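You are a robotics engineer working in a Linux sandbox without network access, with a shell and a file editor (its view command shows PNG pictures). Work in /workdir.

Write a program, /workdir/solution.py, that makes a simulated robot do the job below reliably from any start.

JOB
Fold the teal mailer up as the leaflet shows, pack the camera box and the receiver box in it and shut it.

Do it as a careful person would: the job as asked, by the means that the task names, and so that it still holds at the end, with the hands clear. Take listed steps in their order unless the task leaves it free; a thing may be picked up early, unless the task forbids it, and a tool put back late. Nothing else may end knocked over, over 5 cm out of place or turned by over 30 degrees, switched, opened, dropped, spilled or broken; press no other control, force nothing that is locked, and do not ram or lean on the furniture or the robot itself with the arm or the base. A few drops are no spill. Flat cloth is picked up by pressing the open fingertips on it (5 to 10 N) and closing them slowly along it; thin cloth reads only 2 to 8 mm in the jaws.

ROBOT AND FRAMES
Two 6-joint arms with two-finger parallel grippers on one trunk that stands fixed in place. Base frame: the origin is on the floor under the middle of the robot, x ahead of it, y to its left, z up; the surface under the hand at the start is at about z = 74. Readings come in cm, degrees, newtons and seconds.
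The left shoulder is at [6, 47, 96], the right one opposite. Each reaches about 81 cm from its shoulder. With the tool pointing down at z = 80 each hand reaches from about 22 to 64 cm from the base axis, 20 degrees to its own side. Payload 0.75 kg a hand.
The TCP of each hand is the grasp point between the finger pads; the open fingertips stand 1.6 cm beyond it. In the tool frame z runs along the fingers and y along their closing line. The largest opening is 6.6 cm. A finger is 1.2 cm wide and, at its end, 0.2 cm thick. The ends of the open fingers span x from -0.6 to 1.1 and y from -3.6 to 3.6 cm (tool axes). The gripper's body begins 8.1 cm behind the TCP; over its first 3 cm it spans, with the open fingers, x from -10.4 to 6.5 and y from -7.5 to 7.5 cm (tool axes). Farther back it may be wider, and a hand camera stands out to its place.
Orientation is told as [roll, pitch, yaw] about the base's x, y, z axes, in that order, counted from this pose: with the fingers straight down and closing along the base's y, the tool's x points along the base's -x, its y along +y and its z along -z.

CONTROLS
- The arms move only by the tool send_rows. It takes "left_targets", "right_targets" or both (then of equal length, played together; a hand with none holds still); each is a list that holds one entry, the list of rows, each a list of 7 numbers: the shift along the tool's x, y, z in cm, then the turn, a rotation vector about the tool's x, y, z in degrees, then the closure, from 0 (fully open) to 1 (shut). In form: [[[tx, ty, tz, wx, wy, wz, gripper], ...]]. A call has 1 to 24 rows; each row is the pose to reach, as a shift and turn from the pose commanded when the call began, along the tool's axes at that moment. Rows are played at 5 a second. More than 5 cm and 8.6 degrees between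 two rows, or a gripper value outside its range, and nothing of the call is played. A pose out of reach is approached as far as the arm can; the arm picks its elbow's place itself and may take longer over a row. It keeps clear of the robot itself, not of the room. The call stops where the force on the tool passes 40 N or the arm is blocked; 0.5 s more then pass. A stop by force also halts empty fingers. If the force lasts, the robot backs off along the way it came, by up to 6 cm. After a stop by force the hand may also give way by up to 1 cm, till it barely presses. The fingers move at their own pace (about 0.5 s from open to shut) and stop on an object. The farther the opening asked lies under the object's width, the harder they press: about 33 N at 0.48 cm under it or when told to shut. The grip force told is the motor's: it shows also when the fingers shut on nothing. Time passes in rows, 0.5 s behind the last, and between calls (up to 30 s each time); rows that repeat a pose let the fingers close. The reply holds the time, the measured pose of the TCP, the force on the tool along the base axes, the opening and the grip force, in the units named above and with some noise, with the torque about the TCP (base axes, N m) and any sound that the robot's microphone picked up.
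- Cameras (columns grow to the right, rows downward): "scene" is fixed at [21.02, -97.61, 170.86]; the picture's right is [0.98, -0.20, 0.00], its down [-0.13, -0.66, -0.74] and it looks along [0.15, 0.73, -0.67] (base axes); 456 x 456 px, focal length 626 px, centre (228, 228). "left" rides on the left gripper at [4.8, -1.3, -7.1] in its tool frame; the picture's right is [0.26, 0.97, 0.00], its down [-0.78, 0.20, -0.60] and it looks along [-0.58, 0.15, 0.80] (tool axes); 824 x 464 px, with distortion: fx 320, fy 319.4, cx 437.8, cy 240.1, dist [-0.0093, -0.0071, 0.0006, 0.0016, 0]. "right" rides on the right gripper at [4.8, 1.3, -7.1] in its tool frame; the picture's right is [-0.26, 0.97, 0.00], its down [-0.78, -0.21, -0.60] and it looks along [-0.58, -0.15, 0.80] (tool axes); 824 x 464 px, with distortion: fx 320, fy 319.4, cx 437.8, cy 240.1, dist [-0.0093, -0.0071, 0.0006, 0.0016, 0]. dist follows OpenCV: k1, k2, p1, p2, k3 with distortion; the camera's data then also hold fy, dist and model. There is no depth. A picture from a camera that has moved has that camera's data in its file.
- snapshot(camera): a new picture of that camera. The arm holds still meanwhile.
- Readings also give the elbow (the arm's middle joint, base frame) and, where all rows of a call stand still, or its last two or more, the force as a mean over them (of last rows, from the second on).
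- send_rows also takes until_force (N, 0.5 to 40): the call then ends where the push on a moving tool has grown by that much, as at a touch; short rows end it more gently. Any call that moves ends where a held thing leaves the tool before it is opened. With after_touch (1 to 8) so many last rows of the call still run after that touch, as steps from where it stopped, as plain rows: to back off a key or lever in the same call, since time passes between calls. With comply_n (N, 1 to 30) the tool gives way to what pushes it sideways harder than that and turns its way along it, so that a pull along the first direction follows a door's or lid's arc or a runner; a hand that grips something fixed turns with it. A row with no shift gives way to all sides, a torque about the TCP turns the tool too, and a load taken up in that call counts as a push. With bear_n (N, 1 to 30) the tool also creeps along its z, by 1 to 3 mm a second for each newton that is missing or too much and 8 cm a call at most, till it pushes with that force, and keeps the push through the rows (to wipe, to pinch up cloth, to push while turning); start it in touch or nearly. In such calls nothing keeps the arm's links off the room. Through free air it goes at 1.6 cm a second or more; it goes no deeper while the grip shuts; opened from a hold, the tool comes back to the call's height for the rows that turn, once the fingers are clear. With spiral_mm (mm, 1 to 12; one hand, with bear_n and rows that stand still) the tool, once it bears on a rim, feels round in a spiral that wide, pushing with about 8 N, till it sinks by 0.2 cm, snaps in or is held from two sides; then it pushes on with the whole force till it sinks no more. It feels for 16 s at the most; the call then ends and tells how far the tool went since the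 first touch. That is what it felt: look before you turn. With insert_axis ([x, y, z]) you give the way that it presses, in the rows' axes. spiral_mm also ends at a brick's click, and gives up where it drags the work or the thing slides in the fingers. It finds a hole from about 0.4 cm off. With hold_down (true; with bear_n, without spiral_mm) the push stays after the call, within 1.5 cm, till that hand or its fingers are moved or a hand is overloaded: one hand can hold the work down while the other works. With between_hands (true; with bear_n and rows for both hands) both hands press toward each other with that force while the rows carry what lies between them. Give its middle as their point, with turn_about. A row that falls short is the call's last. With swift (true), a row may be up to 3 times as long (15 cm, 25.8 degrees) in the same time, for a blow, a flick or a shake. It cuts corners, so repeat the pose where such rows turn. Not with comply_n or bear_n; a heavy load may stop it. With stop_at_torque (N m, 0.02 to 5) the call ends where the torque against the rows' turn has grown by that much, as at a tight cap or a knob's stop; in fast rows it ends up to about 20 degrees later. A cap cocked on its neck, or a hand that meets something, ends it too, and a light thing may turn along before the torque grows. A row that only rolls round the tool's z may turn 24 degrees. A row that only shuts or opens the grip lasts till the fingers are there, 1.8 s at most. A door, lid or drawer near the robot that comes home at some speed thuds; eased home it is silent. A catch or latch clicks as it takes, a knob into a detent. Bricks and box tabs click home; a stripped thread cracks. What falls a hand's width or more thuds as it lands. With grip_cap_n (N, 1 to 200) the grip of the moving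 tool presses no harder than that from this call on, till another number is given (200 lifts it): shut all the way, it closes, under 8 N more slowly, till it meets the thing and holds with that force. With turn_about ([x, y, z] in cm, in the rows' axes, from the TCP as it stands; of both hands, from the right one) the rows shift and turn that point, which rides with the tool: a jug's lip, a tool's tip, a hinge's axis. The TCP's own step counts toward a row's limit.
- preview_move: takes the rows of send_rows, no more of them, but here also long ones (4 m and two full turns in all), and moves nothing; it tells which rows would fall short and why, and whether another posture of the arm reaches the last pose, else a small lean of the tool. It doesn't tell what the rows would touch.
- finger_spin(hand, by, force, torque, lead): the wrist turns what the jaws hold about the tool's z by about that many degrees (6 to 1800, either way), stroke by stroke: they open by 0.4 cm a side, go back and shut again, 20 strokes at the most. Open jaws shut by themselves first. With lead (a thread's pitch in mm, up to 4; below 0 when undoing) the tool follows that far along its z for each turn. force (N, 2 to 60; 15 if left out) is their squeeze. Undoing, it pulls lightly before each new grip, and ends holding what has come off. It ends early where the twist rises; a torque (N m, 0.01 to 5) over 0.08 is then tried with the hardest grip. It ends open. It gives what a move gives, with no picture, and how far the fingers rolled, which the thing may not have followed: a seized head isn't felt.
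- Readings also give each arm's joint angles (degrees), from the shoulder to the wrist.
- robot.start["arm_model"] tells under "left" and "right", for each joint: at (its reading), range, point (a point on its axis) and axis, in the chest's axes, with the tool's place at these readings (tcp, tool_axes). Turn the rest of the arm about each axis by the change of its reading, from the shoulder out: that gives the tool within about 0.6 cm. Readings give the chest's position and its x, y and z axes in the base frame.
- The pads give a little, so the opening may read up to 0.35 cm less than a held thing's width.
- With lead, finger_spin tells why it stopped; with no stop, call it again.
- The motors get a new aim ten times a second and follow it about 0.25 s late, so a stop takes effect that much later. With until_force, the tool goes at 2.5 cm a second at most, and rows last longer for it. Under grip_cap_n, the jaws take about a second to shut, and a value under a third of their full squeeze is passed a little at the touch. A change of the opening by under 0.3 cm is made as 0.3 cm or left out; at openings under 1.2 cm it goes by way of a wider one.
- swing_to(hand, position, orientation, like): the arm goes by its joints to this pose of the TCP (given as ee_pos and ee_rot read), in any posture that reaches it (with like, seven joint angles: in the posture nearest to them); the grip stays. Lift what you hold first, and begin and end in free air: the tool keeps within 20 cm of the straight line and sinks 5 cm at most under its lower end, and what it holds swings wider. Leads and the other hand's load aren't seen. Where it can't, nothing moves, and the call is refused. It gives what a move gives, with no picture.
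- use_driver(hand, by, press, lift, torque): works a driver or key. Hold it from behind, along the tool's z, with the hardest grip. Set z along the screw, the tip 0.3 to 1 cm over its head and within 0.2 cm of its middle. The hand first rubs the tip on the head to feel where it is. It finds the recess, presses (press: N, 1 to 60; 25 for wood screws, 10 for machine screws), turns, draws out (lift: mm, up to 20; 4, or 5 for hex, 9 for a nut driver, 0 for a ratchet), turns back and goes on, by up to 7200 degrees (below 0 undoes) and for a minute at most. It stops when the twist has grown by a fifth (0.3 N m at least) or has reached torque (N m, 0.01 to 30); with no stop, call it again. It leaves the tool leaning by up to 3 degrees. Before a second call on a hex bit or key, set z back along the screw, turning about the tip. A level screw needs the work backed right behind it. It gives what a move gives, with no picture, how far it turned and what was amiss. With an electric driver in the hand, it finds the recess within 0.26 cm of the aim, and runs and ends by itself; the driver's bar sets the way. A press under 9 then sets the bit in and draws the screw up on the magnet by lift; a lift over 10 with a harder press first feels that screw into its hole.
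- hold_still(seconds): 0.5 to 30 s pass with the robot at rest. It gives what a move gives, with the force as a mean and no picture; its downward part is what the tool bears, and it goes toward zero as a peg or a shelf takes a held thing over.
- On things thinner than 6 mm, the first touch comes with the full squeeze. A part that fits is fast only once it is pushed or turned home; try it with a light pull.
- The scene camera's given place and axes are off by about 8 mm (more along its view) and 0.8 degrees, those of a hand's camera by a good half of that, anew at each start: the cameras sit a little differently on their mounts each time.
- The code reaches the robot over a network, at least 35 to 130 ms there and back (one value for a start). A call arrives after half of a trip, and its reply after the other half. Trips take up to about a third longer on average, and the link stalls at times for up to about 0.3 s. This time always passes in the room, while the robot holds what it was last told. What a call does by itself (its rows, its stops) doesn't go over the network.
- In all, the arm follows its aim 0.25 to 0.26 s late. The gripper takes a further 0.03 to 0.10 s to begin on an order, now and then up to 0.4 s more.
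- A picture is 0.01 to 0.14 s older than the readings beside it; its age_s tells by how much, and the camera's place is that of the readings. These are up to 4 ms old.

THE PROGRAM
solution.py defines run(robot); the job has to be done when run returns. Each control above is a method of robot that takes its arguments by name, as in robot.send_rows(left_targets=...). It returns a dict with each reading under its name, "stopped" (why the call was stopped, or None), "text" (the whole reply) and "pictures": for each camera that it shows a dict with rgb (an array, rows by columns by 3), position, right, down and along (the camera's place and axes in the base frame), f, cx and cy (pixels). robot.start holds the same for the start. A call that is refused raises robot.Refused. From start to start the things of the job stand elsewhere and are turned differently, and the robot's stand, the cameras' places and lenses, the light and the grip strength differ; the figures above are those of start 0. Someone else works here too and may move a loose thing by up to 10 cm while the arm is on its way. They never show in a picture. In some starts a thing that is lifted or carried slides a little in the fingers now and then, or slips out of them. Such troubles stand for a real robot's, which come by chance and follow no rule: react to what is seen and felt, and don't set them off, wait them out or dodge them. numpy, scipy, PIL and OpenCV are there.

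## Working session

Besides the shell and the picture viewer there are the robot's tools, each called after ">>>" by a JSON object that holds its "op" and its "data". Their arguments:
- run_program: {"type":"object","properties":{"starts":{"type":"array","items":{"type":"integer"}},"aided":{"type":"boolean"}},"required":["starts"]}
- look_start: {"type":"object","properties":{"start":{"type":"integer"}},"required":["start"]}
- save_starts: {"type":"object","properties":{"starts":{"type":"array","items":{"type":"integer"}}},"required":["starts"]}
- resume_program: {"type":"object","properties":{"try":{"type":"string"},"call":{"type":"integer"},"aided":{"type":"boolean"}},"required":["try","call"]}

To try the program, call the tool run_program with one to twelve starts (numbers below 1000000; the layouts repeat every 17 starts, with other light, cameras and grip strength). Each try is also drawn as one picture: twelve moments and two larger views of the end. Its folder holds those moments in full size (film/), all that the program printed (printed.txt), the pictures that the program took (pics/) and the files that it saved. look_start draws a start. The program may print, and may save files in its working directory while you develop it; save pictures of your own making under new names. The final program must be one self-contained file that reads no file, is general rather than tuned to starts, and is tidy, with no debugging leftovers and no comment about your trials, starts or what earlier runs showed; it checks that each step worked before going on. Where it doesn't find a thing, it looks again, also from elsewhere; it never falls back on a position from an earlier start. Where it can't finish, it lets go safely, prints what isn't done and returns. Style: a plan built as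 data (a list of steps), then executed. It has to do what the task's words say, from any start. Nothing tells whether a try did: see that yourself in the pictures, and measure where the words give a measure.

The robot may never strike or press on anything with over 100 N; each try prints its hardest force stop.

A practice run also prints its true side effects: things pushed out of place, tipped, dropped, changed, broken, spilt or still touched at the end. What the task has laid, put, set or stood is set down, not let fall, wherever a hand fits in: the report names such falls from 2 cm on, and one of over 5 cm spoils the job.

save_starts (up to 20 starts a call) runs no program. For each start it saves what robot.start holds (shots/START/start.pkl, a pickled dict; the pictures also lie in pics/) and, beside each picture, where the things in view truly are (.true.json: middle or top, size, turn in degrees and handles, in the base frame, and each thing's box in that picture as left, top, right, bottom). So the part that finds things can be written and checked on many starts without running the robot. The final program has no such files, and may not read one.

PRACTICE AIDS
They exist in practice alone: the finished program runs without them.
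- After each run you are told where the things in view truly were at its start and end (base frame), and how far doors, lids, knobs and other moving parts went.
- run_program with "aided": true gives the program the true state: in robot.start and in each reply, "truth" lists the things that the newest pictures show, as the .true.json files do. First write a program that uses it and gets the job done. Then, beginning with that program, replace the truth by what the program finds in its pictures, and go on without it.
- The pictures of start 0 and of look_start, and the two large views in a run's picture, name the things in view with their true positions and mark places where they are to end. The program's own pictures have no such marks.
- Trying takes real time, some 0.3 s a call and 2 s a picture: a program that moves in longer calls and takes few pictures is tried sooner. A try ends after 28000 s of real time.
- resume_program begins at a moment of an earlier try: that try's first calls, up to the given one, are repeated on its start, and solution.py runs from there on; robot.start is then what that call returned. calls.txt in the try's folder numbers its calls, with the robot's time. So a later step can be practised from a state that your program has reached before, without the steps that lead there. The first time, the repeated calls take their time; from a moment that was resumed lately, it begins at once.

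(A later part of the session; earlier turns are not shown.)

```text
truly, parts that move: teal mailer right back ear turns from 90 (shut) to 0 (open) degrees: 0 at the start, -13.7 to 145.6 on the way, 89.5 at the end; teal mailer right outer wall turns from 90 (shut) to 0 (open) degrees: -0 at the start, -17.4 to 90.4 on the way, 89.6 at the end; teal mailer right wall top turns from 90 (shut) to 0 (open) degrees: 0 at the start, -0.6 to 98.1 on the way, 91.7 at the end; teal mailer right inner wall turns from 90 (shut) to 0 (open) degrees: 0 at the start, 0 to 109.5 on the way, 87.7 at the end; teal mailer right lid wing turns from 90 (shut) to 0 (open) degrees: 0 at the start, -0.2 to 92.1 on the way, 89 at the end; teal mailer back wall turns from 90 (shut) to 0 (open) degrees: -0 at the start, -0 to 142.7 on the way, 90.9 at the end; teal mailer right front ear turns from 90 (shut) to 0 (open) degrees: -0 at the start, -38.5 to 142 on the way, 89.5 at the end; teal mailer left front ear turns from 90 (shut) to 0 (open) degrees: -0 at the start, -47.4 to 140.7 on the way, 89.5 at the end

start 9: the program ran to its end; ended at 948 s after 457 calls; force stops 1, the hardest at 41 N; side effects: none; picture: runs/100_start9/film.png
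truly, at the start (base frame, cm): teal mailer middle [38.5, -7.4, 74.1], turned -127.0 degrees; camera box middle [35.0, 30.0, 75.0], turned 111.0 degrees; teal mailer inside top [38.9, -7.7, 74.3], turned -127.0 degrees; receiver box middle [41.2, -36.3, 74.9], turned -154.0 degrees; teal mailer left front ear middle [38.4, 7.0, 74.1], turned to -0.0 degrees (shut 90.0, open 0.0); teal mailer front wall middle [31.5, -2.2, 74.1], turned to 0.0 degrees (shut 90.0, open 0.0); teal mailer left outer wall middle [46.0, 2.6, 74.1], turned to -0.0 degrees (shut 90.0, open 0.0); teal mailer right back ear middle [38.6, -21.8, 74.1], turned to 0.0 degrees (shut 90.0, open 0.0); teal mailer left wall top middle [48.1, 5.4, 74.1], turned to 0.0 degrees (shut 90.0, open 0.0); teal mailer right outer wall middle [31.1, -17.5, 74.1], turned to -0.0 degrees (shut 90.0, open 0.0); teal mailer right wall top middle [29.0, -20.3, 74.1], turned to 0.0 degrees (shut 90.0, open 0.0); teal mailer left inner wall middle [50.1, 8.1, 74.1], turned to 0.0 degrees (shut 90.0, open 0.0); teal mailer right inner wall middle [27.0, -23.0, 74.1], turned to 0.0 degrees (shut 90.0, open 0.0); teal mailer back wall middle [45.6, -12.7, 74.1], turned to -0.0 degrees (shut 90.0, open 0.0); teal mailer right lid wing middle [46.3, -26.3, 74.1], turned to 0.0 degrees (shut 90.0, open 0.0); teal mailer right front ear middle [24.7, -11.5, 74.1], turned to -0.0 degrees (shut 90.0, open 0.0)
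truly, at the end (base frame, cm): teal mailer middle [42.4, 6.5, 74.1], turned -115.0 degrees; camera box middle [35.6, 43.2, 75.0], turned 180.0 degrees; teal mailer inside top [42.8, 6.3, 74.3], turned -115.0 degrees; receiver box middle [36.3, -43.1, 74.9], turned 178.0 degrees; teal mailer right inner wall middle [37.3, -4.4, 82.5], turned to 17.7 degrees (shut 90.0, open 0.0); teal mailer right lid wing middle [43.4, -5.6, 86.0], turned to 0.1 degrees (shut 90.0, open 0.0); teal mailer lid middle [47.9, 3.9, 85.9], turned to -0.1 degrees (shut 90.0, open 0.0); teal mailer tuck flap middle [48.2, 3.8, 94.2], turned to -0.0 degrees (shut 90.0, open 0.0); teal mailer right wall top middle [36.7, -5.6, 79.3], turned to 45.7 degrees (shut 90.0, open 0.0); teal mailer right front ear middle [35.6, -0.4, 77.2], turned to 85.0 degrees (shut 90.0, open 0.0); teal mailer right back ear middle [41.5, -3.2, 77.2], turned to 85.9 degrees (shut 90.0, open 0.0); teal mailer right outer wall middle [37.6, -3.8, 76.6], turned to 49.7 degrees (shut 90.0, open 0.0); teal mailer front wall middle [37.2, 9.0, 77.3], turned to 88.2 degrees (shut 90.0, open 0.0); teal mailer back wall middle [47.6, 4.1, 77.3], turned to 88.1 degrees (shut 90.0, open 0.0); teal mailer left wall top middle [46.3, 14.7, 80.4], turned to 93.5 degrees (shut 90.0, open 0.0); teal mailer left lid wing middle [52.4, 13.5, 86.0], turned to 0.0 degrees (shut 90.0, open 0.0)
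truly, parts that move: teal mailer left front ear turns from 90 (shut) to 0 (open) degrees: -0 at the start, -46.4 to 142.3 on the way, 89.5 at the end; teal mailer front wall turns from 90 (shut) to 0 (open) degrees: 0 at the start, 0 to 149.2 on the way, 88.2 at the end; teal mailer left outer wall turns from 90 (shut) to 0 (open) degrees: -0 at the start, -0.5 to 90.4 on the way, 89.6 at the end; teal mailer right back ear turns from 90 (shut) to 0 (open) degrees: 0 at the start, -11 to 145.4 on the way, 85.9 at the end; teal mailer left wall top turns from 90 (shut) to 0 (open) degrees: 0 at the start, -1.4 to 94.9 on the way, 93.5 at the end; teal mailer right outer wall turns from 90 (shut) to 0 (open) degrees: -0 at the start, -12.2 to 90.4 on the way, 49.7 at the end; teal mailer right wall top turns from 90 (shut) to 0 (open) degrees: 0 at the start, -1.1 to 79.5 on the way, 45.7 at the end; teal mailer left inner wall turns from 90 (shut) to 0 (open) degrees: 0 at the start, 0 to 110.1 on the way, 85.8 at the end

start 10: the program ran to its end; ended at 802 s after 373 calls; force stops 0; side effects: none; picture: runs/100_start10/film.png
truly, at the start (base frame, cm): teal mailer middle [41.2, 12.8, 74.1], turned -63.0 degrees; camera box middle [34.0, 41.5, 75.0], turned 169.0 degrees; teal mailer inside top [41.5, 12.9, 74.3], turned -63.0 degrees; receiver box middle [36.0, -25.4, 74.9], turned -67.0 degrees; teal mailer right front ear middle [38.7, -1.4, 74.1], turned to -0.0 degrees (shut 90.0, open 0.0); teal mailer left back ear middle [43.7, 26.9, 74.1], turned to 0.0 degrees (shut 90.0, open 0.0); teal mailer left lid wing middle [52.0, 30.1, 74.1], turned to 0.0 degrees (shut 90.0, open 0.0); teal mailer front wall middle [33.4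, 8.8, 74.1], turned to 0.0 degrees (shut 90.0, open 0.0); teal mailer left inner wall middle [32.4, 30.1, 74.1], turned to 0.0 degrees (shut 90.0, open 0.0); teal mailer left wall top middle [33.9, 27.0, 74.1], turned to 0.0 degrees (shut 90.0, open 0.0); teal mailer left outer wall middle [35.5, 23.9, 74.1], turned to -0.0 degrees (shut 90.0, open 0.0); teal mailer right outer wall middle [46.8, 1.6, 74.1], turned to -0.0 degrees (shut 90.0, open 0.0); teal mailer right wall top middle [48.4, -1.5, 74.1], turned to 0.0 degrees (shut 90.0, open 0.0); teal mailer right inner wall middle [50.0, -4.6, 74.1], turned to 0.0 degrees (shut 90.0, open 0.0); teal mailer left front ear middle [28.2, 19.1, 74.1], turned to -0.0 degrees (shut 90.0, open 0.0); teal mailer lid middle [56.7, 20.7, 74.1], turned to -0.0 degrees (shut 90.0, open 0.0)
truly, at the end (base frame, cm): teal mailer middle [41.1, -4.6, 74.1], turned -59.0 degrees; camera box middle [34.0, 41.5, 75.0], turned 169.0 degrees; teal mailer inside top [41.5, -4.4, 74.3], turned -59.0 degrees; receiver box middle [35.4, -42.6, 74.9], turned 1.0 degrees; teal mailer left inner wall middle [34.1, 7.0, 81.7], turned to 22.2 degrees (shut 90.0, open 0.0); teal mailer lid middle [48.6, -0.1, 85.6], turned to -0.1 degrees (shut 90.0, open 0.0); teal mailer tuck flap middle [50.4, 1.0, 93.5], turned to -0.0 degrees (shut 90.0, open 0.0); teal mailer left lid wing middle [43.1, 8.9, 85.6], turned to 0.0 degrees (shut 90.0, open 0.0); teal mailer left wall top middle [33.7, 7.7, 78.4], turned to 45.5 degrees (shut 90.0, open 0.0); teal mailer left front ear middle [32.9, 1.3, 77.7], turned to 82.3 degrees (shut 90.0, open 0.0); teal mailer left back ear middle [39.7, 5.5, 77.7], turned to 82.5 degrees (shut 90.0, open 0.0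); teal mailer left outer wall middle [35.0, 5.5, 76.1], turned to 38.2 degrees (shut 90.0, open 0.0); teal mailer front wall middle [35.6, -7.9, 77.2], turned to 75.2 degrees (shut 90.0, open 0.0); teal mailer back wall middle [46.7, -1.2, 77.2], turned to 75.2 degrees (shut 90.0, open 0.0); teal mailer right lid wing middle [54.0, -9.1, 85.6], turned to 0.1 degrees (shut 90.0, open 0.0); teal mailer right front ear middle [42.5, -14.5, 77.7], turned to 84.3 degrees (shut 90.0, open 0.0)
truly, parts that move: teal mailer right front ear turns from 90 (shut) to 0 (open) degrees: -0 at the start, -37.2 to 143.2 on the way, 84.3 at the end; teal mailer left back ear turns from 90 (shut) to 0 (open) degrees: 0 at the start, -75.7 to 139.8 on the way, 82.5 at the end; teal mailer left lid wing turns from 90 (shut) to 0 (open) degrees: 0 at the start, 0 to 0 on the way, 0 at the end; teal mailer front wall turns from 90 (shut) to 0 (open) degrees: 0 at the start, 0 to 150.5 on the way, 75.2 at the end; teal mailer left inner wall turns from 90 (shut) to 0 (open) degrees: 0 at the start, 0 to 47.4 on the way, 22.2 at the end; teal mailer left wall top turns from 90 (shut) to 0 (open) degrees: 0 at the start, -0.8 to 86.9 on the way, 45.5 at the end; teal mailer left outer wall turns from 90 (shut) to 0 (open) degrees: -0 at the start, -1 to 91.5 on the way, 38.2 at the end; teal mailer right outer wall turns from 90 (shut) to 0 (open) degrees: -0 at the start, -13.7 to 1.9 on the way, 0.1 at the end

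start 13: the program ran to its end; ended at 900 s after 436 calls; force stops 1, the hardest at 40 N; side effects: none; picture: runs/100_start13/film.png
truly, at the start (base frame, cm): teal mailer middle [33.6, 6.8, 74.1], turned -89.0 degrees; camera box middle [37.5, 40.2, 75.0], turned 51.0 degrees; teal mailer inside top [34.0, 6.8, 74.3], turned -89.0 degrees; receiver box middle [38.2, -22.7, 74.9], turned 99.0 degrees; teal mailer left wall top middle [33.3, 22.8, 74.1], turned to 0.0 degrees (shut 90.0, open 0.0); teal mailer left inner wall middle [33.2, 26.2, 74.1], turned to 0.0 degrees (shut 90.0, open 0.0); teal mailer left outer wall middle [33.4, 19.3, 74.1], turned to -0.0 degrees (shut 90.0, open 0.0); teal mailer left back ear middle [42.1, 18.5, 74.1], turned to 0.0 degrees (shut 90.0, open 0.0); teal mailer right front ear middle [25.2, -4.8, 74.1], turned to -0.0 degrees (shut 90.0, open 0.0); teal mailer right outer wall middle [33.8, -5.7, 74.1], turned to -0.0 degrees (shut 90.0, open 0.0); teal mailer right wall top middle [33.9, -9.2, 74.1], turned to 0.0 degrees (shut 90.0, open 0.0); teal mailer left front ear middle [24.7, 18.2, 74.1], turned to -0.0 degrees (shut 90.0, open 0.0); teal mailer right inner wall middle [34.0, -12.6, 74.1], turned to 0.0 degrees (shut 90.0, open 0.0); teal mailer front wall middle [24.8, 6.7, 74.1], turned to 0.0 degrees (shut 90.0, open 0.0); teal mailer right back ear middle [42.5, -4.5, 74.1], turned to 0.0 degrees (shut 90.0, open 0.0); teal mailer left lid wing middle [50.9, 17.7, 74.1], turned to 0.0 degrees (shut 90.0, open 0.0)
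truly, at the end (base frame, cm): teal mailer middle [44.4, 5.3, 74.1], turned -121.0 degrees; camera box middle [37.5, 40.2, 75.0], turned 51.0 degrees; teal mailer inside top [44.7, 5.1, 74.3], turned -121.0 degrees; receiver box middle [36.2, -42.9, 74.9], turned 180.0 degrees; teal mailer right inner wall middle [37.9, -5.6, 82.6], turned to 2.6 degrees (shut 90.0, open 0.0); teal mailer lid middle [49.6, 2.2, 85.9], turned to -0.1 degrees (shut 90.0, open 0.0); teal mailer right lid wing middle [44.2, -6.8, 86.0], turned to 0.1 degrees (shut 90.0, open 0.0); teal mailer tuck flap middle [49.8, 2.1, 94.2], turned to -0.0 degrees (shut 90.0, open 0.0); teal mailer right wall top middle [37.5, -6.2, 79.3], turned to 50.1 degrees (shut 90.0, open 0.0); teal mailer right front ear middle [36.9, -0.9, 77.2], turned to 85.1 degrees (shut 90.0, open 0.0); teal mailer right back ear middle [42.5, -4.3, 77.2], turned to 85.1 degrees (shut 90.0, open 0.0); teal mailer front wall middle [39.4, 8.3, 77.3], turned to 88.3 degrees (shut 90.0, open 0.0); teal mailer right outer wall middle [38.5, -4.5, 76.6], turned to 49.3 degrees (shut 90.0, open 0.0); teal mailer back wall middle [49.3, 2.4, 77.3], turned to 88.1 degrees (shut 90.0, open 0.0); teal mailer left wall top middle [49.0, 13.1, 80.4], turned to 92.9 degrees (shut 90.0, open 0.0); teal mailer left lid wing middle [54.9, 11.3, 86.0], turned to 0.0 degrees (shut 90.0, open 0.0)
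truly, parts that move: teal mailer left wall top turns from 90 (shut) to 0 (open) degrees: 0 at the start, -0.6 to 95 on the way, 92.9 at the end; teal mailer left inner wall turns from 90 (shut) to 0 (open) degrees: 0 at the start, 0 to 109.6 on the way, 86.4 at the end; teal mailer left outer wall turns from 90 (shut) to 0 (open) degrees: -0 at the start, -1.1 to 90.4 on the way, 89.6 at the end; teal mailer left back ear turns from 90 (shut) to 0 (open) degrees: 0 at the start, -76.2 to 144.5 on the way, 89.5 at the end; teal mailer right front ear turns from 90 (shut) to 0 (open) degrees: -0 at the start, -38.1 to 141.4 on the way, 85.1 at the end; teal mailer right outer wall turns from 90 (shut) to 0 (open) degrees: -0 at the start, -16.1 to 90.4 on the way, 49.3 at the end; teal mailer right wall top turns from 90 (shut) to 0 (open) degrees: 0 at the start, -0.5 to 92.8 on the way, 50.1 at the end; teal mailer left front ear turns from 90 (shut) to 0 (open) degrees: -0 at the start, -47.1 to 141.7 on the way, 89.5 at the end

start 14: the program ran to its end; ended at 180 s after 122 calls; force stops 0; side effects: none; picture: runs/100_start14/film.png
truly, at the start (base frame, cm): teal mailer middle [31.6, 2.2, 74.1], turned -128.0 degrees; camera box middle [36.0, 37.3, 75.0], turned 158.0 degrees; teal mailer inside top [31.9, 1.9, 74.3], turned -128.0 degrees; receiver box middle [36.6, -32.0, 74.9], turned -101.0 degrees; teal mailer left front ear middle [31.9, 16.6, 74.1], turned to -0.0 degrees (shut 90.0, open 0.0); teal mailer left wall top middle [41.5, 14.8, 74.1], turned to 0.0 degrees (shut 90.0, open 0.0); teal mailer left inner wall middle [43.6, 17.5, 74.1], turned to 0.0 degrees (shut 90.0, open 0.0); teal mailer left outer wall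 middle [39.3, 12.0, 74.1], turned to -0.0 degrees (shut 90.0, open 0.0); teal mailer right outer wall middle [23.9, -7.7, 74.1], turned to -0.0 degrees (shut 90.0, open 0.0); teal mailer right back ear middle [31.4, -12.2, 74.1], turned to 0.0 degrees (shut 90.0, open 0.0); teal mailer right wall top middle [21.8, -10.4, 74.1], turned to 0.0 degrees (shut 90.0, open 0.0); teal mailer right inner wall middle [19.7, -13.1, 74.1], turned to 0.0 degrees (shut 90.0, open 0.0); teal mailer front wall middle [24.7, 7.6, 74.1], turned to 0.0 degrees (shut 90.0, open 0.0); teal mailer right front ear middle [17.7, -1.5, 74.1], turned to -0.0 degrees (shut 90.0, open 0.0); teal mailer back wall middle [38.6, -3.2, 74.1], turned to -0.0 degrees (shut 90.0, open 0.0); teal mailer left back ear middle [45.5, 5.9, 74.1], turned to 0.0 degrees (shut 90.0, open 0.0)
truly, at the end (base frame, cm): teal mailer middle [31.6, 2.2, 74.1], turned -128.0 degrees; camera box middle [42.7, 39.5, 75.0], turned 164.0 degrees; teal mailer inside top [31.9, 1.9, 74.3], turned -128.0 degrees; receiver box middle [35.9, -43.3, 74.9], turned 179.0 degrees; teal mailer left outer wall middle [39.3, 12.0, 74.1], turned to -0.0 degrees (shut 90.0, open 0.0); teal mailer left wall top middle [41.5, 14.8, 74.1], turned to 0.0 degrees (shut 90.0, open 0.0); teal mailer right outer wall middle [23.9, -7.7, 74.1], turned to -0.0 degrees (shut 90.0, open 0.0); teal mailer right wall top middle [21.8, -10.4, 74.1], turned to 0.0 degrees (shut 90.0, open 0.0); teal mailer left inner wall middle [43.6, 17.5, 74.1], turned to 0.0 degrees (shut 90.0, open 0.0); teal mailer right inner wall middle [19.7, -13.1, 74.1], turned to 0.0 degrees (shut 90.0, open 0.0); teal mailer left back ear middle [45.5, 5.9, 74.1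], turned to 0.0 degrees (shut 90.0, open 0.0); teal mailer left front ear middle [31.9, 16.6, 74.1], turned to -0.0 degrees (shut 90.0, open 0.0); teal mailer right back ear middle [31.4, -12.2, 74.1], turned to 0.0 degrees (shut 90.0, open 0.0); teal mailer right front ear middle [17.7, -1.5, 74.1], turned to -0.0 degrees (shut 90.0, open 0.0); teal mailer back wall middle [38.6, -3.2, 74.1], turned to -0.0 degrees (shut 90.0, open 0.0); teal mailer front wall middle [24.7, 7.6, 74.1], turned to 0.0 degrees (shut 90.0, open 0.0)
truly, parts that move: teal mailer left front ear turns from 90 (shut) to 0 (open) degrees: -0 at the start, -0 to -0 on the way, -0 at the end; teal mailer left wall top turns from 90 (shut) to 0 (open) degrees: 0 at the start, 0 to 0 on the way, 0 at the end; teal mailer left inner wall turns from 90 (shut) to 0 (open) degrees: 0 at the start, 0 to 0 on the way, 0 at the end; teal mailer left outer wall turns from 90 (shut) to 0 (open) degrees: -0 at the start, -0 to -0 on the way, -0 at the end; teal mailer right outer wall turns from 90 (shut) to 0 (open) degrees: -0 at the start, -0 to -0 on the way, -0 at the end; teal mailer right back ear turns from 90 (shut) to 0 (open) degrees: 0 at the start, 0 to 0 on the way, 0 at the end; teal mailer right wall top turns from 90 (shut) to 0 (open) degrees: 0 at the start, 0 to 0 on the way, 0 at the end; teal mailer right inner wall turns from 90 (shut) to 0 (open) degrees: 0 at the start, 0 to 0 on the way, 0 at the end

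start 15: the program ran to its end; ended at 783 s after 383 calls; force stops 1, the hardest at 40 N; side effects: none; picture: runs/100_start15/film.png
truly, at the start (base frame, cm): teal mailer middle [32.2, 5.6, 74.1], turned -97.0 degrees; camera box middle [37.2, 39.4, 75.0], turned -154.0 degrees; teal mailer inside top [32.6, 5.5, 74.3], turned -97.0 degrees; receiver box middle [29.9, -22.4, 74.9], turned -36.0 degrees; teal mailer right outer wall middle [30.8, -6.8, 74.1], turned to -0.0 degrees (shut 90.0, open 0.0); teal mailer right back ear middle [39.5, -6.9, 74.1], turned to 0.0 degrees (shut 90.0, open 0.0); teal mailer right wall top middle [30.4, -10.3, 74.1], turned to 0.0 degrees (shut 90.0, open 0.0); teal mailer right inner wall middle [30.0, -13.7, 74.1], turned to 0.0 degrees (shut 90.0, open 0.0); teal mailer right front ear middle [22.3, -4.9, 74.1], turned to -0.0 degrees (shut 90.0, open 0.0); teal mailer back wall middle [41.0, 4.6, 74.1], turned to -0.0 degrees (shut 90.0, open 0.0); teal mailer right lid wing middle [48.4, -6.9, 74.1], turned to 0.0 degrees (shut 90.0, open 0.0); teal mailer front wall middle [23.5, 6.6, 74.1], turned to 0.0 degrees (shut 90.0, open 0.0); teal mailer lid middle [49.6, 3.6, 74.1], turned to -0.0 degrees (shut 90.0, open 0.0); teal mailer left inner wall middle [34.5, 24.9, 74.1], turned to 0.0 degrees (shut 90.0, open 0.0); teal mailer left back ear middle [42.2, 16.0, 74.1], turned to 0.0 degrees (shut 90.0, open 0.0); teal mailer left wall top middle [34.1, 21.4, 74.1], turned to 0.0 degrees (shut 90.0, open 0.0)
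truly, at the end (base frame, cm): teal mailer middle [42.2, -4.8, 74.1], turned -55.0 degrees; camera box middle [37.2, 39.4, 75.0], turned -154.0 degrees; teal mailer inside top [42.5, -4.5, 74.3], turned -55.0 degrees; receiver box middle [35.3, -43.4, 74.9], turned -1.0 degrees; teal mailer right front ear middle [44.2, -14.9, 77.8], turned to 80.3 degrees (shut 90.0, open 0.0); teal mailer right back ear middle [51.3, -9.7, 77.9], turned to 83.4 degrees (shut 90.0, open 0.0); teal mailer lid middle [50.8, 1.2, 84.9], turned to -0.1 degrees (shut 90.0, open 0.0); teal mailer right lid wing middle [56.8, -7.4, 85.0], turned to 0.1 degrees (shut 90.0, open 0.0); teal mailer front wall middle [36.8, -8.5, 77.1], turned to 72.9 degrees (shut 90.0, open 0.0); teal mailer left inner wall middle [34.9, 5.6, 82.5], turned to 14.5 degrees (shut 90.0, open 0.0); teal mailer back wall middle [47.9, -0.8, 77.0], turned to 65.9 degrees (shut 90.0, open 0.0); teal mailer left wall top middle [34.4, 6.3, 79.2], turned to 44.9 degrees (shut 90.0, open 0.0); teal mailer tuck flap middle [53.5, 3.2, 92.5], turned to -0.0 degrees (shut 90.0, open 0.0); teal mailer right outer wall middle [49.4, -15.0, 74.2], turned to 0.1 degrees (shut 90.0, open 0.0); teal mailer right wall top middle [51.4, -17.9, 74.2], turned to -0.4 degrees (shut 90.0, open 0.0); teal mailer left front ear middle [33.1, 0.8, 77.7], turned to 71.8 degrees (shut 90.0, open 0.0)
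truly, parts that move: teal mailer right outer wall turns from 90 (shut) to 0 (open) degrees: -0 at the start, -14.4 to 2.3 on the way, 0.1 at the end; teal mailer right back ear turns from 90 (shut) to 0 (open) degrees: 0 at the start, -14.6 to 141.8 on the way, 83.4 at the end; teal mailer right wall top turns from 90 (shut) to 0 (open) degrees: 0 at the start, -0.6 to 4.1 on the way, -0.4 at the end; teal mailer right inner wall turns from 90 (shut) to 0 (open) degrees: 0 at the start, 0 to 6.5 on the way, 0.3 at the end; teal mailer right front ear turns from 90 (shut) to 0 (open) degrees: -0 at the start, -37.3 to 139.9 on the way, 80.3 at the end; teal mailer back wall turns from 90 (shut) to 0 (open) degrees: -0 at the start, -0 to 142.9 on the way, 65.9 at the end; teal mailer right lid wing turns from 90 (shut) to 0 (open) degrees: 0 at the start, 0 to 0.1 on the way, 0.1 at the end; teal mailer front wall turns from 90 (shut) to 0 (open) degrees: 0 at the start, 0 to 150.6 on the way, 72.9 at the end

start 16: the program ran to its end; ended at 1151 s after 551 calls; force stops 0; side effects: none; picture: runs/100_start16/film.png
truly, at the start (base frame, cm): teal mailer middle [29.1, 5.7, 74.1], turned -94.0 degrees; camera box middle [31.6, 38.6, 75.0], turned -93.0 degrees; teal mailer inside top [29.5, 5.7, 74.3], turned -94.0 degrees; receiver box middle [29.5, -24.1, 74.9], turned -87.0 degrees; teal mailer left inner wall middle [30.4, 25.0, 74.1], turned to 0.0 degrees (shut 90.0, open 0.0); teal mailer right outer wall middle [28.2, -6.8, 74.1], turned to -0.0 degrees (shut 90.0, open 0.0); teal mailer right wall top middle [27.9, -10.3, 74.1], turned to 0.0 degrees (shut 90.0, open 0.0); teal mailer left back ear middle [38.5, 16.5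, 74.1], turned to 0.0 degrees (shut 90.0, open 0.0); teal mailer left lid wing middle [47.2, 15.0, 74.1], turned to 0.0 degrees (shut 90.0, open 0.0); teal mailer right inner wall middle [27.7, -13.7, 74.1], turned to 0.0 degrees (shut 90.0, open 0.0); teal mailer right back ear middle [36.9, -6.4, 74.1], turned to 0.0 degrees (shut 90.0, open 0.0); teal mailer left wall top middle [30.2, 21.6, 74.1], turned to 0.0 degrees (shut 90.0, open 0.0); teal mailer right front ear middle [19.6, -5.2, 74.1], turned to -0.0 degrees (shut 90.0, open 0.0); teal mailer left outer wall middle [29.9, 18.2, 74.1], turned to -0.0 degrees (shut 90.0, open 0.0); teal mailer back wall middle [37.9, 5.1, 74.1], turned to -0.0 degrees (shut 90.0, open 0.0); teal mailer front wall middle [20.3, 6.3, 74.1], turned to 0.0 degrees (shut 90.0, open 0.0)
truly, at the end (base frame, cm): teal mailer left wall top middle [40.3, 9.1, 80.4], turned to 92.9 degrees (shut 90.0, open 0.0); teal mailer right wall top middle [41.5, -9.0, 80.4], turned to 91.8 degrees (shut 90.0, open 0.0); teal mailer left lid wing middle [40.5, 8.3, 77.9], turned to 88.8 degrees (shut 90.0, open 0.0); teal mailer left outer wall middle [40.3, 9.4, 77.3], turned to 89.6 degrees (shut 90.0, open 0.0); teal mailer right lid wing middle [41.5, -8.2, 77.9], turned to 89.0 degrees (shut 90.0, open 0.0); teal mailer right outer wall middle [41.5, -9.3, 77.3], turned to 89.6 degrees (shut 90.0, open 0.0); teal mailer left inner wall middle [40.4, 8.7, 77.3], turned to 86.6 degrees (shut 90.0, open 0.0); teal mailer right inner wall middle [41.5, -8.6, 77.3], turned to 87.6 degrees (shut 90.0, open 0.0); teal mailer lid middle [41.0, 0.1, 80.2], turned to 91.5 degrees (shut 90.0, open 0.0); teal mailer front wall middle [35.2,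 -0.3, 77.3], turned to 89.3 degrees (shut 90.0, open 0.0); teal mailer tuck flap middle [35.5, -0.3, 77.2], turned to 88.1 degrees (shut 90.0, open 0.0); teal mailer back wall middle [46.5, 0.4, 77.3], turned to 90.9 degrees (shut 90.0, open 0.0)
truly, parts that move: teal mailer left inner wall turns from 90 (shut) to 0 (open) degrees: 0 at the start, -0.5 to 109.7 on the way, 86.6 at the end; teal mailer right outer wall turns from 90 (shut) to 0 (open) degrees: -0 at the start, -11.8 to 90.4 on the way, 89.6 at the end; teal mailer right wall top turns from 90 (shut) to 0 (open) degrees: 0 at the start, -0.6 to 98.1 on the way, 91.8 at the end; teal mailer left back ear turns from 90 (shut) to 0 (open) degrees: 0 at the start, -75.9 to 143.4 on the way, 89.5 at the end; teal mailer left lid wing turns from 90 (shut) to 0 (open) degrees: 0 at the start, 0 to 92.7 on the way, 88.8 at the end; teal mailer right inner wall turns from 90 (shut) to 0 (open) degrees: 0 at the start, 0 to 108.8 on the way, 87.6 at the end; teal mailer right back ear turns from 90 (shut) to 0 (open) degrees: 0 at the start, -11.2 to 145.5 on the way, 89.5 at the end; teal mailer left wall top turns from 90 (shut) to 0 (open) degrees: 0 at the start, -0.7 to 94.3 on the way, 92.9 at the end
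```

```bash
cd /workdir && for d in runs/100_*; do echo "== $d $(grep MARK $d/out.txt | tail -1 | cut -c1-150)"; grep "RETRY\|EXC\|STOP" $d/out.txt | cut -c1-150; done
```

```text
== runs/100_start1 MARK s10 call 266 t=574 LFe=84 RFe=84 LBe=84 RBe=86 F=89 B=83
RETRY Trouble at 'roll the left wall over its ears': the side wall's tabs did not click.
RETRY Trouble at 'roll the left wall over its ears': a move was cut short: right hand out of reach, approached as far as the arm can.
EXC gave up
== runs/100_start10 MARK s10 call 261 t=588 LFe=75 RFe=85 LBe=82 RBe=86 F=88 B=84
RETRY Trouble at 'roll the left wall over its ears': the side wall's tabs did not click.
RETRY Trouble at 'roll the left wall over its ears': a move was cut short: right hand out of reach, approached as far as the arm can.
EXC gave up
== runs/100_start13 MARK s11 call 321 t=685 Lo=90 Lt=93 Li=86 LFe=90 RFe=83 LBe=90 RBe=85 F=88 B=88
   STOP 371 stopped in row 3 (right hand): the force on the tool passed its limit at 40 N (the readings are from after the stop); the commanded pose i
RETRY Trouble at 'roll the right wall over its ears': a move was cut short: stopped in row 3 (right hand): the force on the tool passed its limit at 4
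RETRY Trouble at 'roll the right wall over its ears': a move was cut short: left hand out of reach, approached as far as the arm can.
EXC gave up
== runs/100_start14 MARK s3 call 90 t=139 
RETRY Trouble at 'set the camera box aside': a box is not in the jaws.
RETRY Trouble at 'lay the mailer square': a move was cut short: right hand out of reach, approached as far as the arm can.
RETRY Trouble at 'lay the mailer square': a move was cut short: right hand out of reach, approached as far as the arm can.
EXC gave up
== runs/100_start15 MARK s10 call 286 t=606 LFe=84 RFe=80 LBe=85 RBe=84 F=86 B=84
   STOP 144 stopped in row 8 (left hand): the force on the tool passed its limit at 40 N (the readings are from after the stop); the commanded pose is
RETRY Trouble at 'fold the front wall up': a move was cut short: stopped in row 8 (left hand): the force on the tool passed its limit at 40 N (the rea
RETRY Trouble at 'roll the left wall over its ears': the side wall's tabs did not click.
RETRY Trouble at 'roll the left wall over its ears': a move was cut short: left hand out of reach, approached as far as the arm can.
EXC gave up
== runs/100_start16 MARK s19 call 551 t=1151 Lo=90 Lt=93 Li=87 Ro=90 Rt=92 Ri=88 LFe=90 RFe=90 LBe=90 RBe=90 F=89 B=91 Lid=92 T=88 Lw=89 Rw=89
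RETRY Trouble at 'roll the left wall over its ears': the finger did not get under the side wall.
== runs/100_start2 MARK s3 call 75 t=124 
RETRY Trouble at 'lay the mailer square': a move was cut short: left hand out of reach, approached as far as the arm can.
RETRY Trouble at 'lay the mailer square': a move was cut short: left hand out of reach, approached as far as the arm can.
EXC gave up
== runs/100_start3 MARK s19 call 563 t=1095 Lo=90 Lt=92 Li=88 Ro=90 Rt=93 Ri=86 LFe=90 RFe=90 LBe=90 RBe=90 F=89 B=91 Lid=92 T=88 Lw=89 Rw=89
RETRY Trouble at 'lay the mailer square': the mailer did not slide to its place.
== runs/100_start5 MARK s19 call 516 t=1044 Lo=90 Lt=92 Li=88 Ro=90 Rt=93 Ri=86 LFe=90 RFe=90 LBe=90 RBe=90 F=89 B=91 Lid=92 T=88 Lw=89 Rw=89
== runs/100_start7 MARK s19 call 496 t=1048 Lo=90 Lt=92 Li=87 Ro=90 Rt=92 Ri=87 LFe=90 RFe=90 LBe=90 RBe=90 F=89 B=91 Lid=92 T=88 Lw=89 Rw=89
== runs/100_start8 MARK s19 call 519 t=1041 Lo=90 Lt=87 Li=92 Ro=90 Rt=92 Ri=88 LFe=90 RFe=90 LBe=90 RBe=90 F=89 B=91 Lid=92 T=88 Lw=89 Rw=89
== runs/100_start9 MARK s11 call 348 t=734 Lo=90 Lt=94 Li=86 LFe=90 RFe=82 LBe=90 RBe=86 F=88 B=88
RETRY Trouble at 'lay the mailer square': the mailer did not slide to its place.
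   STOP 399 stopped in row 3 (right hand): the force on the tool passed its limit at 41 N (the readings are from after the stop); the commanded pose i
RETRY Trouble at 'roll the right wall over its ears': a move was cut short: stopped in row 3 (right hand): the force on the tool passed its limit at 4
RETRY Trouble at 'roll the right wall over its ears': a move was cut short: left hand out of reach, approached as far as the arm can.
EXC gave up
```

```bash
cd /workdir && ls && wc -l src/*.py && cat src/a_base.py
```

```text
__pycache__
build.py
cl.py
dev.py
ed.py
fake.py
harness.py
lg.py
lib.py
mont.py
o.sh
old
opt.py
pic.py
pics
runs
shots
sim.py
sm.sh
solution.py
src
st3.py
start0
t1.py
t10.py
t11.py
t12.py
t13.py
t14.py
t15.py
t16.py
t17.py
t18.py
t19.py
t2.py
t20.py
t21.py
t3.py
t4.py
t5.py
t6.py
t7.py
t8.py
t9.py
vis.py
work.py
  302 src/a_base.py
  106 src/b_model.py
  230 src/c_vision.py
  131 src/d_job.py
  247 src/e_fold.py
  148 src/f_pack.py
  124 src/g_shut.py
  103 src/h_plan.py
 1391 total
"""Fold the teal mailer, pack the camera box and the receiver box in it and shut it.

Lengths are in cm, angles in degrees, forces in newtons.  The mailer frame has its origin on the
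table under the middle of the mailer's floor, X toward the lid, Y to the left and Z up.
"""
from collections import namedtuple
from contextlib import suppress

import cv2
import numpy as np
from scipy import ndimage
from scipy.spatial.transform import Rotation

TABLE = 74.0
LEFT, RIGHT = 1, -1
EX, EY, EZ = np.eye(3)


class Trouble(Exception):
    """A move or a look did not go as planned."""


# ---------------------------------------------------------------------------------- geometry

def turn(vector):
    return Rotation.from_rotvec(vector, degrees=True).as_matrix()


def turn_vector(matrix):
    return Rotation.from_matrix(matrix).as_rotvec(degrees=True)


def axis_turn(axis, angle):
    c, s = np.cos(np.radians(angle)), np.sin(np.radians(angle))
    i, j = (axis + 1) % 3, (axis + 2) % 3
    matrix = np.eye(3)
    matrix[i, i], matrix[i, j], matrix[j, i], matrix[j, j] = c, -s, s, c
    return matrix


def rx(angle):
    return axis_turn(0, angle)


def ry(angle):
    return axis_turn(1, angle)


def rz(angle):
    return axis_turn(2, angle)


def cos(angle):
    return np.cos(np.radians(angle))


def sin(angle):
    return np.sin(np.radians(angle))


def bearing(vector):
    return np.degrees(np.arctan2(vector[1], vector[0]))


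def wrap(angle, period=360):
    return (angle + period / 2) % period - period / 2


def vec(*values):
    return np.array(values, float)


def between(table, key):
    """The values of a table of {key: values}, interpolated at this key."""
    return np.array([np.interp(key, list(table), column) for column in zip(*table.values())])


def robust_fit(residuals, x, mean, spread, scale, rounds=4):
    """Gauss-Newton with Cauchy weights and a Gaussian prior; returns the fit and its spread."""
    x, prior = np.array(x, float), np.diag(1 / np.asarray(spread, float) ** 2)
    for _ in range(rounds):
        r = residuals(x)
        jacobian = np.array([(residuals(x + d) - r) / 0.01 for d in 0.01 * np.eye(len(x))]).T
        weighted = jacobian / (scale ** 2 + r ** 2)[:, None]
        normal = weighted.T @ jacobian + prior
        x -= np.linalg.solve(normal, weighted.T @ r + prior @ (x - mean))
    return x, np.sqrt(np.diag(np.linalg.inv(normal)))


# -------------------------------------------------------------------------------------- arms

FINGERS_DOWN = np.diag([-1.0, 1.0, -1.0])
FLANGE = np.array([[0.0, 0.0, 1.0], [0.0, 1.0, 0.0], [-1.0, 0.0, 0.0]])
UPPER_ARM, ELBOW_OFFSET, FOREARM, HAND = 30.594, 11.31, 30.0, 20.0
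JOINT_RANGE = np.array([[-175, 175], [-104, 70], [2, 178], [-175, 175], [-105, 126], [-175, 175]])
JOINT_STIFFNESS = vec(66, 210, 210, 40, 150, 10)      # N m per radian
OPEN = 6.6
TIP = vec(0.22, 0, 1.57)                              # between the fingertips, in the tool frame

# A goal for a hand: the tool's point `tip` goes to `point`, with these axes and this opening,
# while the hand pushes with the force `push`.
Goal = namedtuple("Goal", "point axes opening tip push", defaults=(None, TIP, np.zeros(3)))


def tool(heading, lean=0, spin=0):
    """Tool axes with the fingers pointing `lean` off straight down, toward `heading`."""
    return rz(heading) @ ry(-lean) @ FINGERS_DOWN @ rz(spin)


class Arm:
    """Kinematics of one arm, with its calibration and a model of its soft, sticky joints."""

    def __init__(self, side, start):
        self.side, self.name = side, "left" if side == LEFT else "right"
        self.shoulder = np.array(start["chest position"], float) + vec(6, 47 * side, 0)
        axes = Rotation.from_euler("xyz", start[self.name + "_ee_rot"], degrees=True).as_matrix() @ FINGERS_DOWN
        camera = start["pictures"][self.name]
        self.mount = (axes.T @ np.subtract(camera["position"], start[self.name + "_ee_pos"]),
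                      axes.T @ np.array([camera["right"], camera["down"], camera["along"]], float).T)
        self.offsets, self.shift, self.tool_shift = np.zeros(6), np.zeros(3), np.zeros(3)
        self.camera_error = np.zeros(6)
        self.trim, self.slack = np.zeros(6), np.zeros(6)
        self.opening, self.push = OPEN, np.zeros(3)
        self.joints = self.rounding = self.width = self.grip = self.aim = self.command = None

    def chain(self, q):
        """Points on the six joint axes, their directions, and the pose of the tool."""
        waist = rz(-self.side * q[0])
        elbow = self.shoulder + waist @ ry(q[1] + ELBOW_OFFSET) @ EZ * UPPER_ARM
        forearm = waist @ ry(q[1] + q[2] - 90)
        wrist = elbow + forearm[:, 0] * FOREARM
        rolled = forearm @ rx(-self.side * q[3])
        axes = rolled @ ry(q[4]) @ rx(-self.side * q[5]) @ FLANGE
        points = np.array([self.shoulder, self.shoulder, elbow, wrist, wrist, wrist])
        directions = np.array([-self.side * EZ, waist[:, 1], waist[:, 1], -self.side * forearm[:, 0],
                               rolled[:, 1], -self.side * axes[:, 2]])
        return points, directions, (wrist + HAND * axes[:, 2], axes)

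    def read_pose(self, q):
        """The tool's pose as the robot reckons it from its joints."""
        return self.chain(q)[2]

    def true_pose(self, q):
        point, axes = self.read_pose(q + self.offsets)
        return point + self.shift + axes @ self.tool_shift, axes

    def true_mount(self):
        return self.mount[0] + self.camera_error[:3], turn(self.camera_error[3:]) @ self.mount[1]

    def camera_pose(self, q):
        (point, axes), (offset, facing) = self.true_pose(q), self.true_mount()
        return point + axes @ offset, axes @ facing

    def solve(self, point, axes):
        """The joint readings that truly put the tool at this pose."""
        return self.invert(point - self.shift - axes @ self.tool_shift, axes) - self.offsets

    def invert(self, point, axes):
        """The inverse of read_pose, for the posture with the elbow up and the wrist bent down."""
        reach = point - HAND * axes[:, 2] - self.shoulder
        length = np.linalg.norm(reach)
        if length > UPPER_ARM + FOREARM - 0.6:
            raise Trouble("a pose is out of the %s arm's reach" % self.name)
        lift = np.arccos((UPPER_ARM ** 2 + length ** 2 - FOREARM ** 2) / (2 * UPPER_ARM * length))
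        bend = np.arccos((UPPER_ARM ** 2 + FOREARM ** 2 - length ** 2) / (2 * UPPER_ARM * FOREARM))
        q1 = np.degrees(np.arccos(reach[2] / length) - lift) - ELBOW_OFFSET
        q2 = 180 - np.degrees(bend) + ELBOW_OFFSET
        wrist = (rz(bearing(reach)) @ ry(q1 + q2 - 90)).T @ axes @ FLANGE.T
        u, v, w = Rotation.from_matrix(wrist).as_euler("XYX", degrees=True)
        return vec(-self.side * bearing(reach), q1, q2, -self.side * u, v, -self.side * w)

    def command_for(self, q, push):
        """The pose to command so that the joints come to q against sag, friction and the push."""
        points, directions, (point, axes) = self.chain(q)
        lever = np.cross(point - 10 * axes[:, 2] - points, -EZ)
        weight = (lever * directions).sum(1)
        sag = vec(0, 0.025, 0.004, 0, 0, 0) * weight
        friction = vec(0.13, 0.08, 0.33, 0.17, 0.18, 0.05) + vec(0, 0.014, 0, 0, 0, 0) * abs(weight)
        torque = (np.cross(point + TIP[2] * axes[:, 2] - points, push) * directions).sum(1) / 100
        self.slack = np.clip(self.slack + (q - self.aim) / 0.15, -1, 1)
        self.aim, self.push = q, push
        lead = np.degrees(torque / JOINT_STIFFNESS) + friction * self.slack - sag + self.trim
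        return self.read_pose(q + lead)

    def at(self, tip=TIP):
        """Where a point of the tool truly is."""
        point, axes = self.true_pose(self.joints)
        return point + self.rounding + axes @ tip

    def aimed(self, tip=TIP):
        """The goal that the hand was last sent to."""
        point, axes = self.true_pose(self.aim)
        return Goal(point + axes @ tip, axes, self.opening, tip, self.push)


class Body:
    """Both arms: turns goals in the base frame into rows and plays them."""
    clicks = 0

    def __init__(self, robot):
        self.robot = robot
        self.arms = {side: Arm(side, robot.start) for side in (LEFT, RIGHT)}
        self.take(robot.start)
        self.restart()

    def take(self, reply):
        self.reply = reply
        self.clicks += str(reply.get("heard")).count("click")
        for arm in self.arms.values():
            arm.joints = np.delete(np.array(reply[arm.name + "_joint angles"], float), 2)
            arm.rounding = reply[arm.name + "_ee_pos"] - arm.read_pose(arm.joints)[0]
            arm.width, arm.grip = reply[arm.name + "_gripper_width"], reply[arm.name + "_finger_force"]

    def restart(self):
        """Go on from where the arms are, as the robot does after a stop."""
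        for arm in self.arms.values():
            arm.aim, arm.push, arm.trim = arm.joints, np.zeros(3), np.zeros(6)
            arm.command = arm.read_pose(arm.joints)

    def anchor(self, arm):
        """Give the hand an absolute command, so that the commanded pose is known exactly."""
        arm.command = point, axes = arm.command_for(arm.aim, np.zeros(3))
        angles = Rotation.from_matrix(axes @ FINGERS_DOWN).as_euler("xyz", degrees=True)
        try:
            self.take(self.robot.swing_to(hand=arm.name, position=point.tolist(), orientation=angles.tolist(),
                                          like=np.insert(arm.aim, 2, 0).tolist()))
        except self.robot.Refused:
            self.restart()

    def play(self, paths, **options):
        """Play equally long lists of (joints, opening, push), one for each moving arm."""
        for first in range(0, len(next(iter(paths.values()))), 24):
            targets = {}
            for arm, path in paths.items():
                origin, axes = arm.command
                rows = []
                for q, arm.opening, push in path[first:first + 24]:
                    arm.command = arm.command_for(q, push)
                    rows.append([*(axes.T @ (arm.command[0] - origin)).tolist(),
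                                 *turn_vector(axes.T @ arm.command[1]).tolist(),
                                 float(np.clip(1 - arm.opening / OPEN, 0, 1))])
                targets[arm.name + "_targets"] = [rows]
            try:
                self.take(self.robot.send_rows(**targets, **options))
            except self.robot.Refused as refusal:
                self.restart()
                raise Trouble("a move was refused: %s" % refusal)
            short = [key for key, value in self.reply.items() if "out of reach" in key and value]
            if self.reply["stopped"] or short:
                self.restart()
                raise Trouble("a move was cut short: %s" % (self.reply["stopped"] or short[0]))

    @staticmethod
    def trace(arm, goals, step, swing):
        """Rows that lead the tool through the goals in straight lines."""
        q, opening, push, path = arm.aim, arm.opening, arm.push, []
        for goal in goals:
            point, axes = arm.true_pose(q)
            point = point + axes @ goal.tip
            twist = turn_vector(axes.T @ goal.axes)
            width = opening if goal.opening is None else goal.opening
            count = 1 + int(max(np.linalg.norm(goal.point - point) / step, np.linalg.norm(twist) / swing,
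                                np.linalg.norm(goal.push - push) / 4) - 1e-3)
            for k in np.arange(1, count + 1) / count:
                turned = axes @ turn(k * twist)
                q = arm.solve(point + k * (goal.point - point) - turned @ goal.tip, turned)
                path.append((q, opening + k * (width - opening), push + k * (goal.push - push)))
            opening, push = width, goal.push
        return path

    def move(self, plans, step=2.0, swing=5.0, dwell=0, **options):
        """Lead each arm in `plans` through its list of goals."""
        paths = {arm: self.trace(arm, goals, step, swing) for arm, goals in plans.items()}
        count = max(map(len, paths.values())) + dwell
        self.play({arm: path + path[-1:] * (count - len(path)) for arm, path in paths.items()}, **options)

    def sweep(self, targets, opening=None):
        """Take each arm to its target joints along a straight line in joint space."""
        def rows_needed(arm, q):
            poses = [arm.read_pose(arm.aim + k * (q - arm.aim)) for k in np.linspace(0, 1, 9)]
            return max(max(np.linalg.norm(b[0] - a[0]) / 3.2, np.linalg.norm(turn_vector(a[1].T @ b[1])) / 6.5)
                       for a, b in zip(poses, poses[1:])) * 8

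        for arm in targets:
            arm.trim = np.zeros(6)
        count = 1 + int(max(rows_needed(arm, q) for arm, q in targets.items()))
        self.play({arm: [(arm.aim + k / count * (q - arm.aim), arm.opening if opening is None else opening,
                          np.zeros(3)) for k in range(1, count + 1)] for arm, q in targets.items()})

    def settle(self, *arms, within=0.12):
        """Trim away what is left between aim and reading; for hands in free air only."""
        for _ in range(3):
            off = [arm for arm in arms if np.linalg.norm(arm.at() - arm.aimed().point) > within]
            if not off:
                break
            for arm in off:
                lack = arm.aim - arm.joints
                way = np.where(np.abs(lack) > 0.08, np.sign(lack), arm.slack)
                arm.trim, arm.slack = np.clip(arm.trim + 0.9 * lack * (way == arm.slack), -1, 1), way
            self.play({arm: [(arm.aim, arm.opening, arm.push)] for arm in off})
        for arm in arms:
            arm.trim = np.zeros(6)
```

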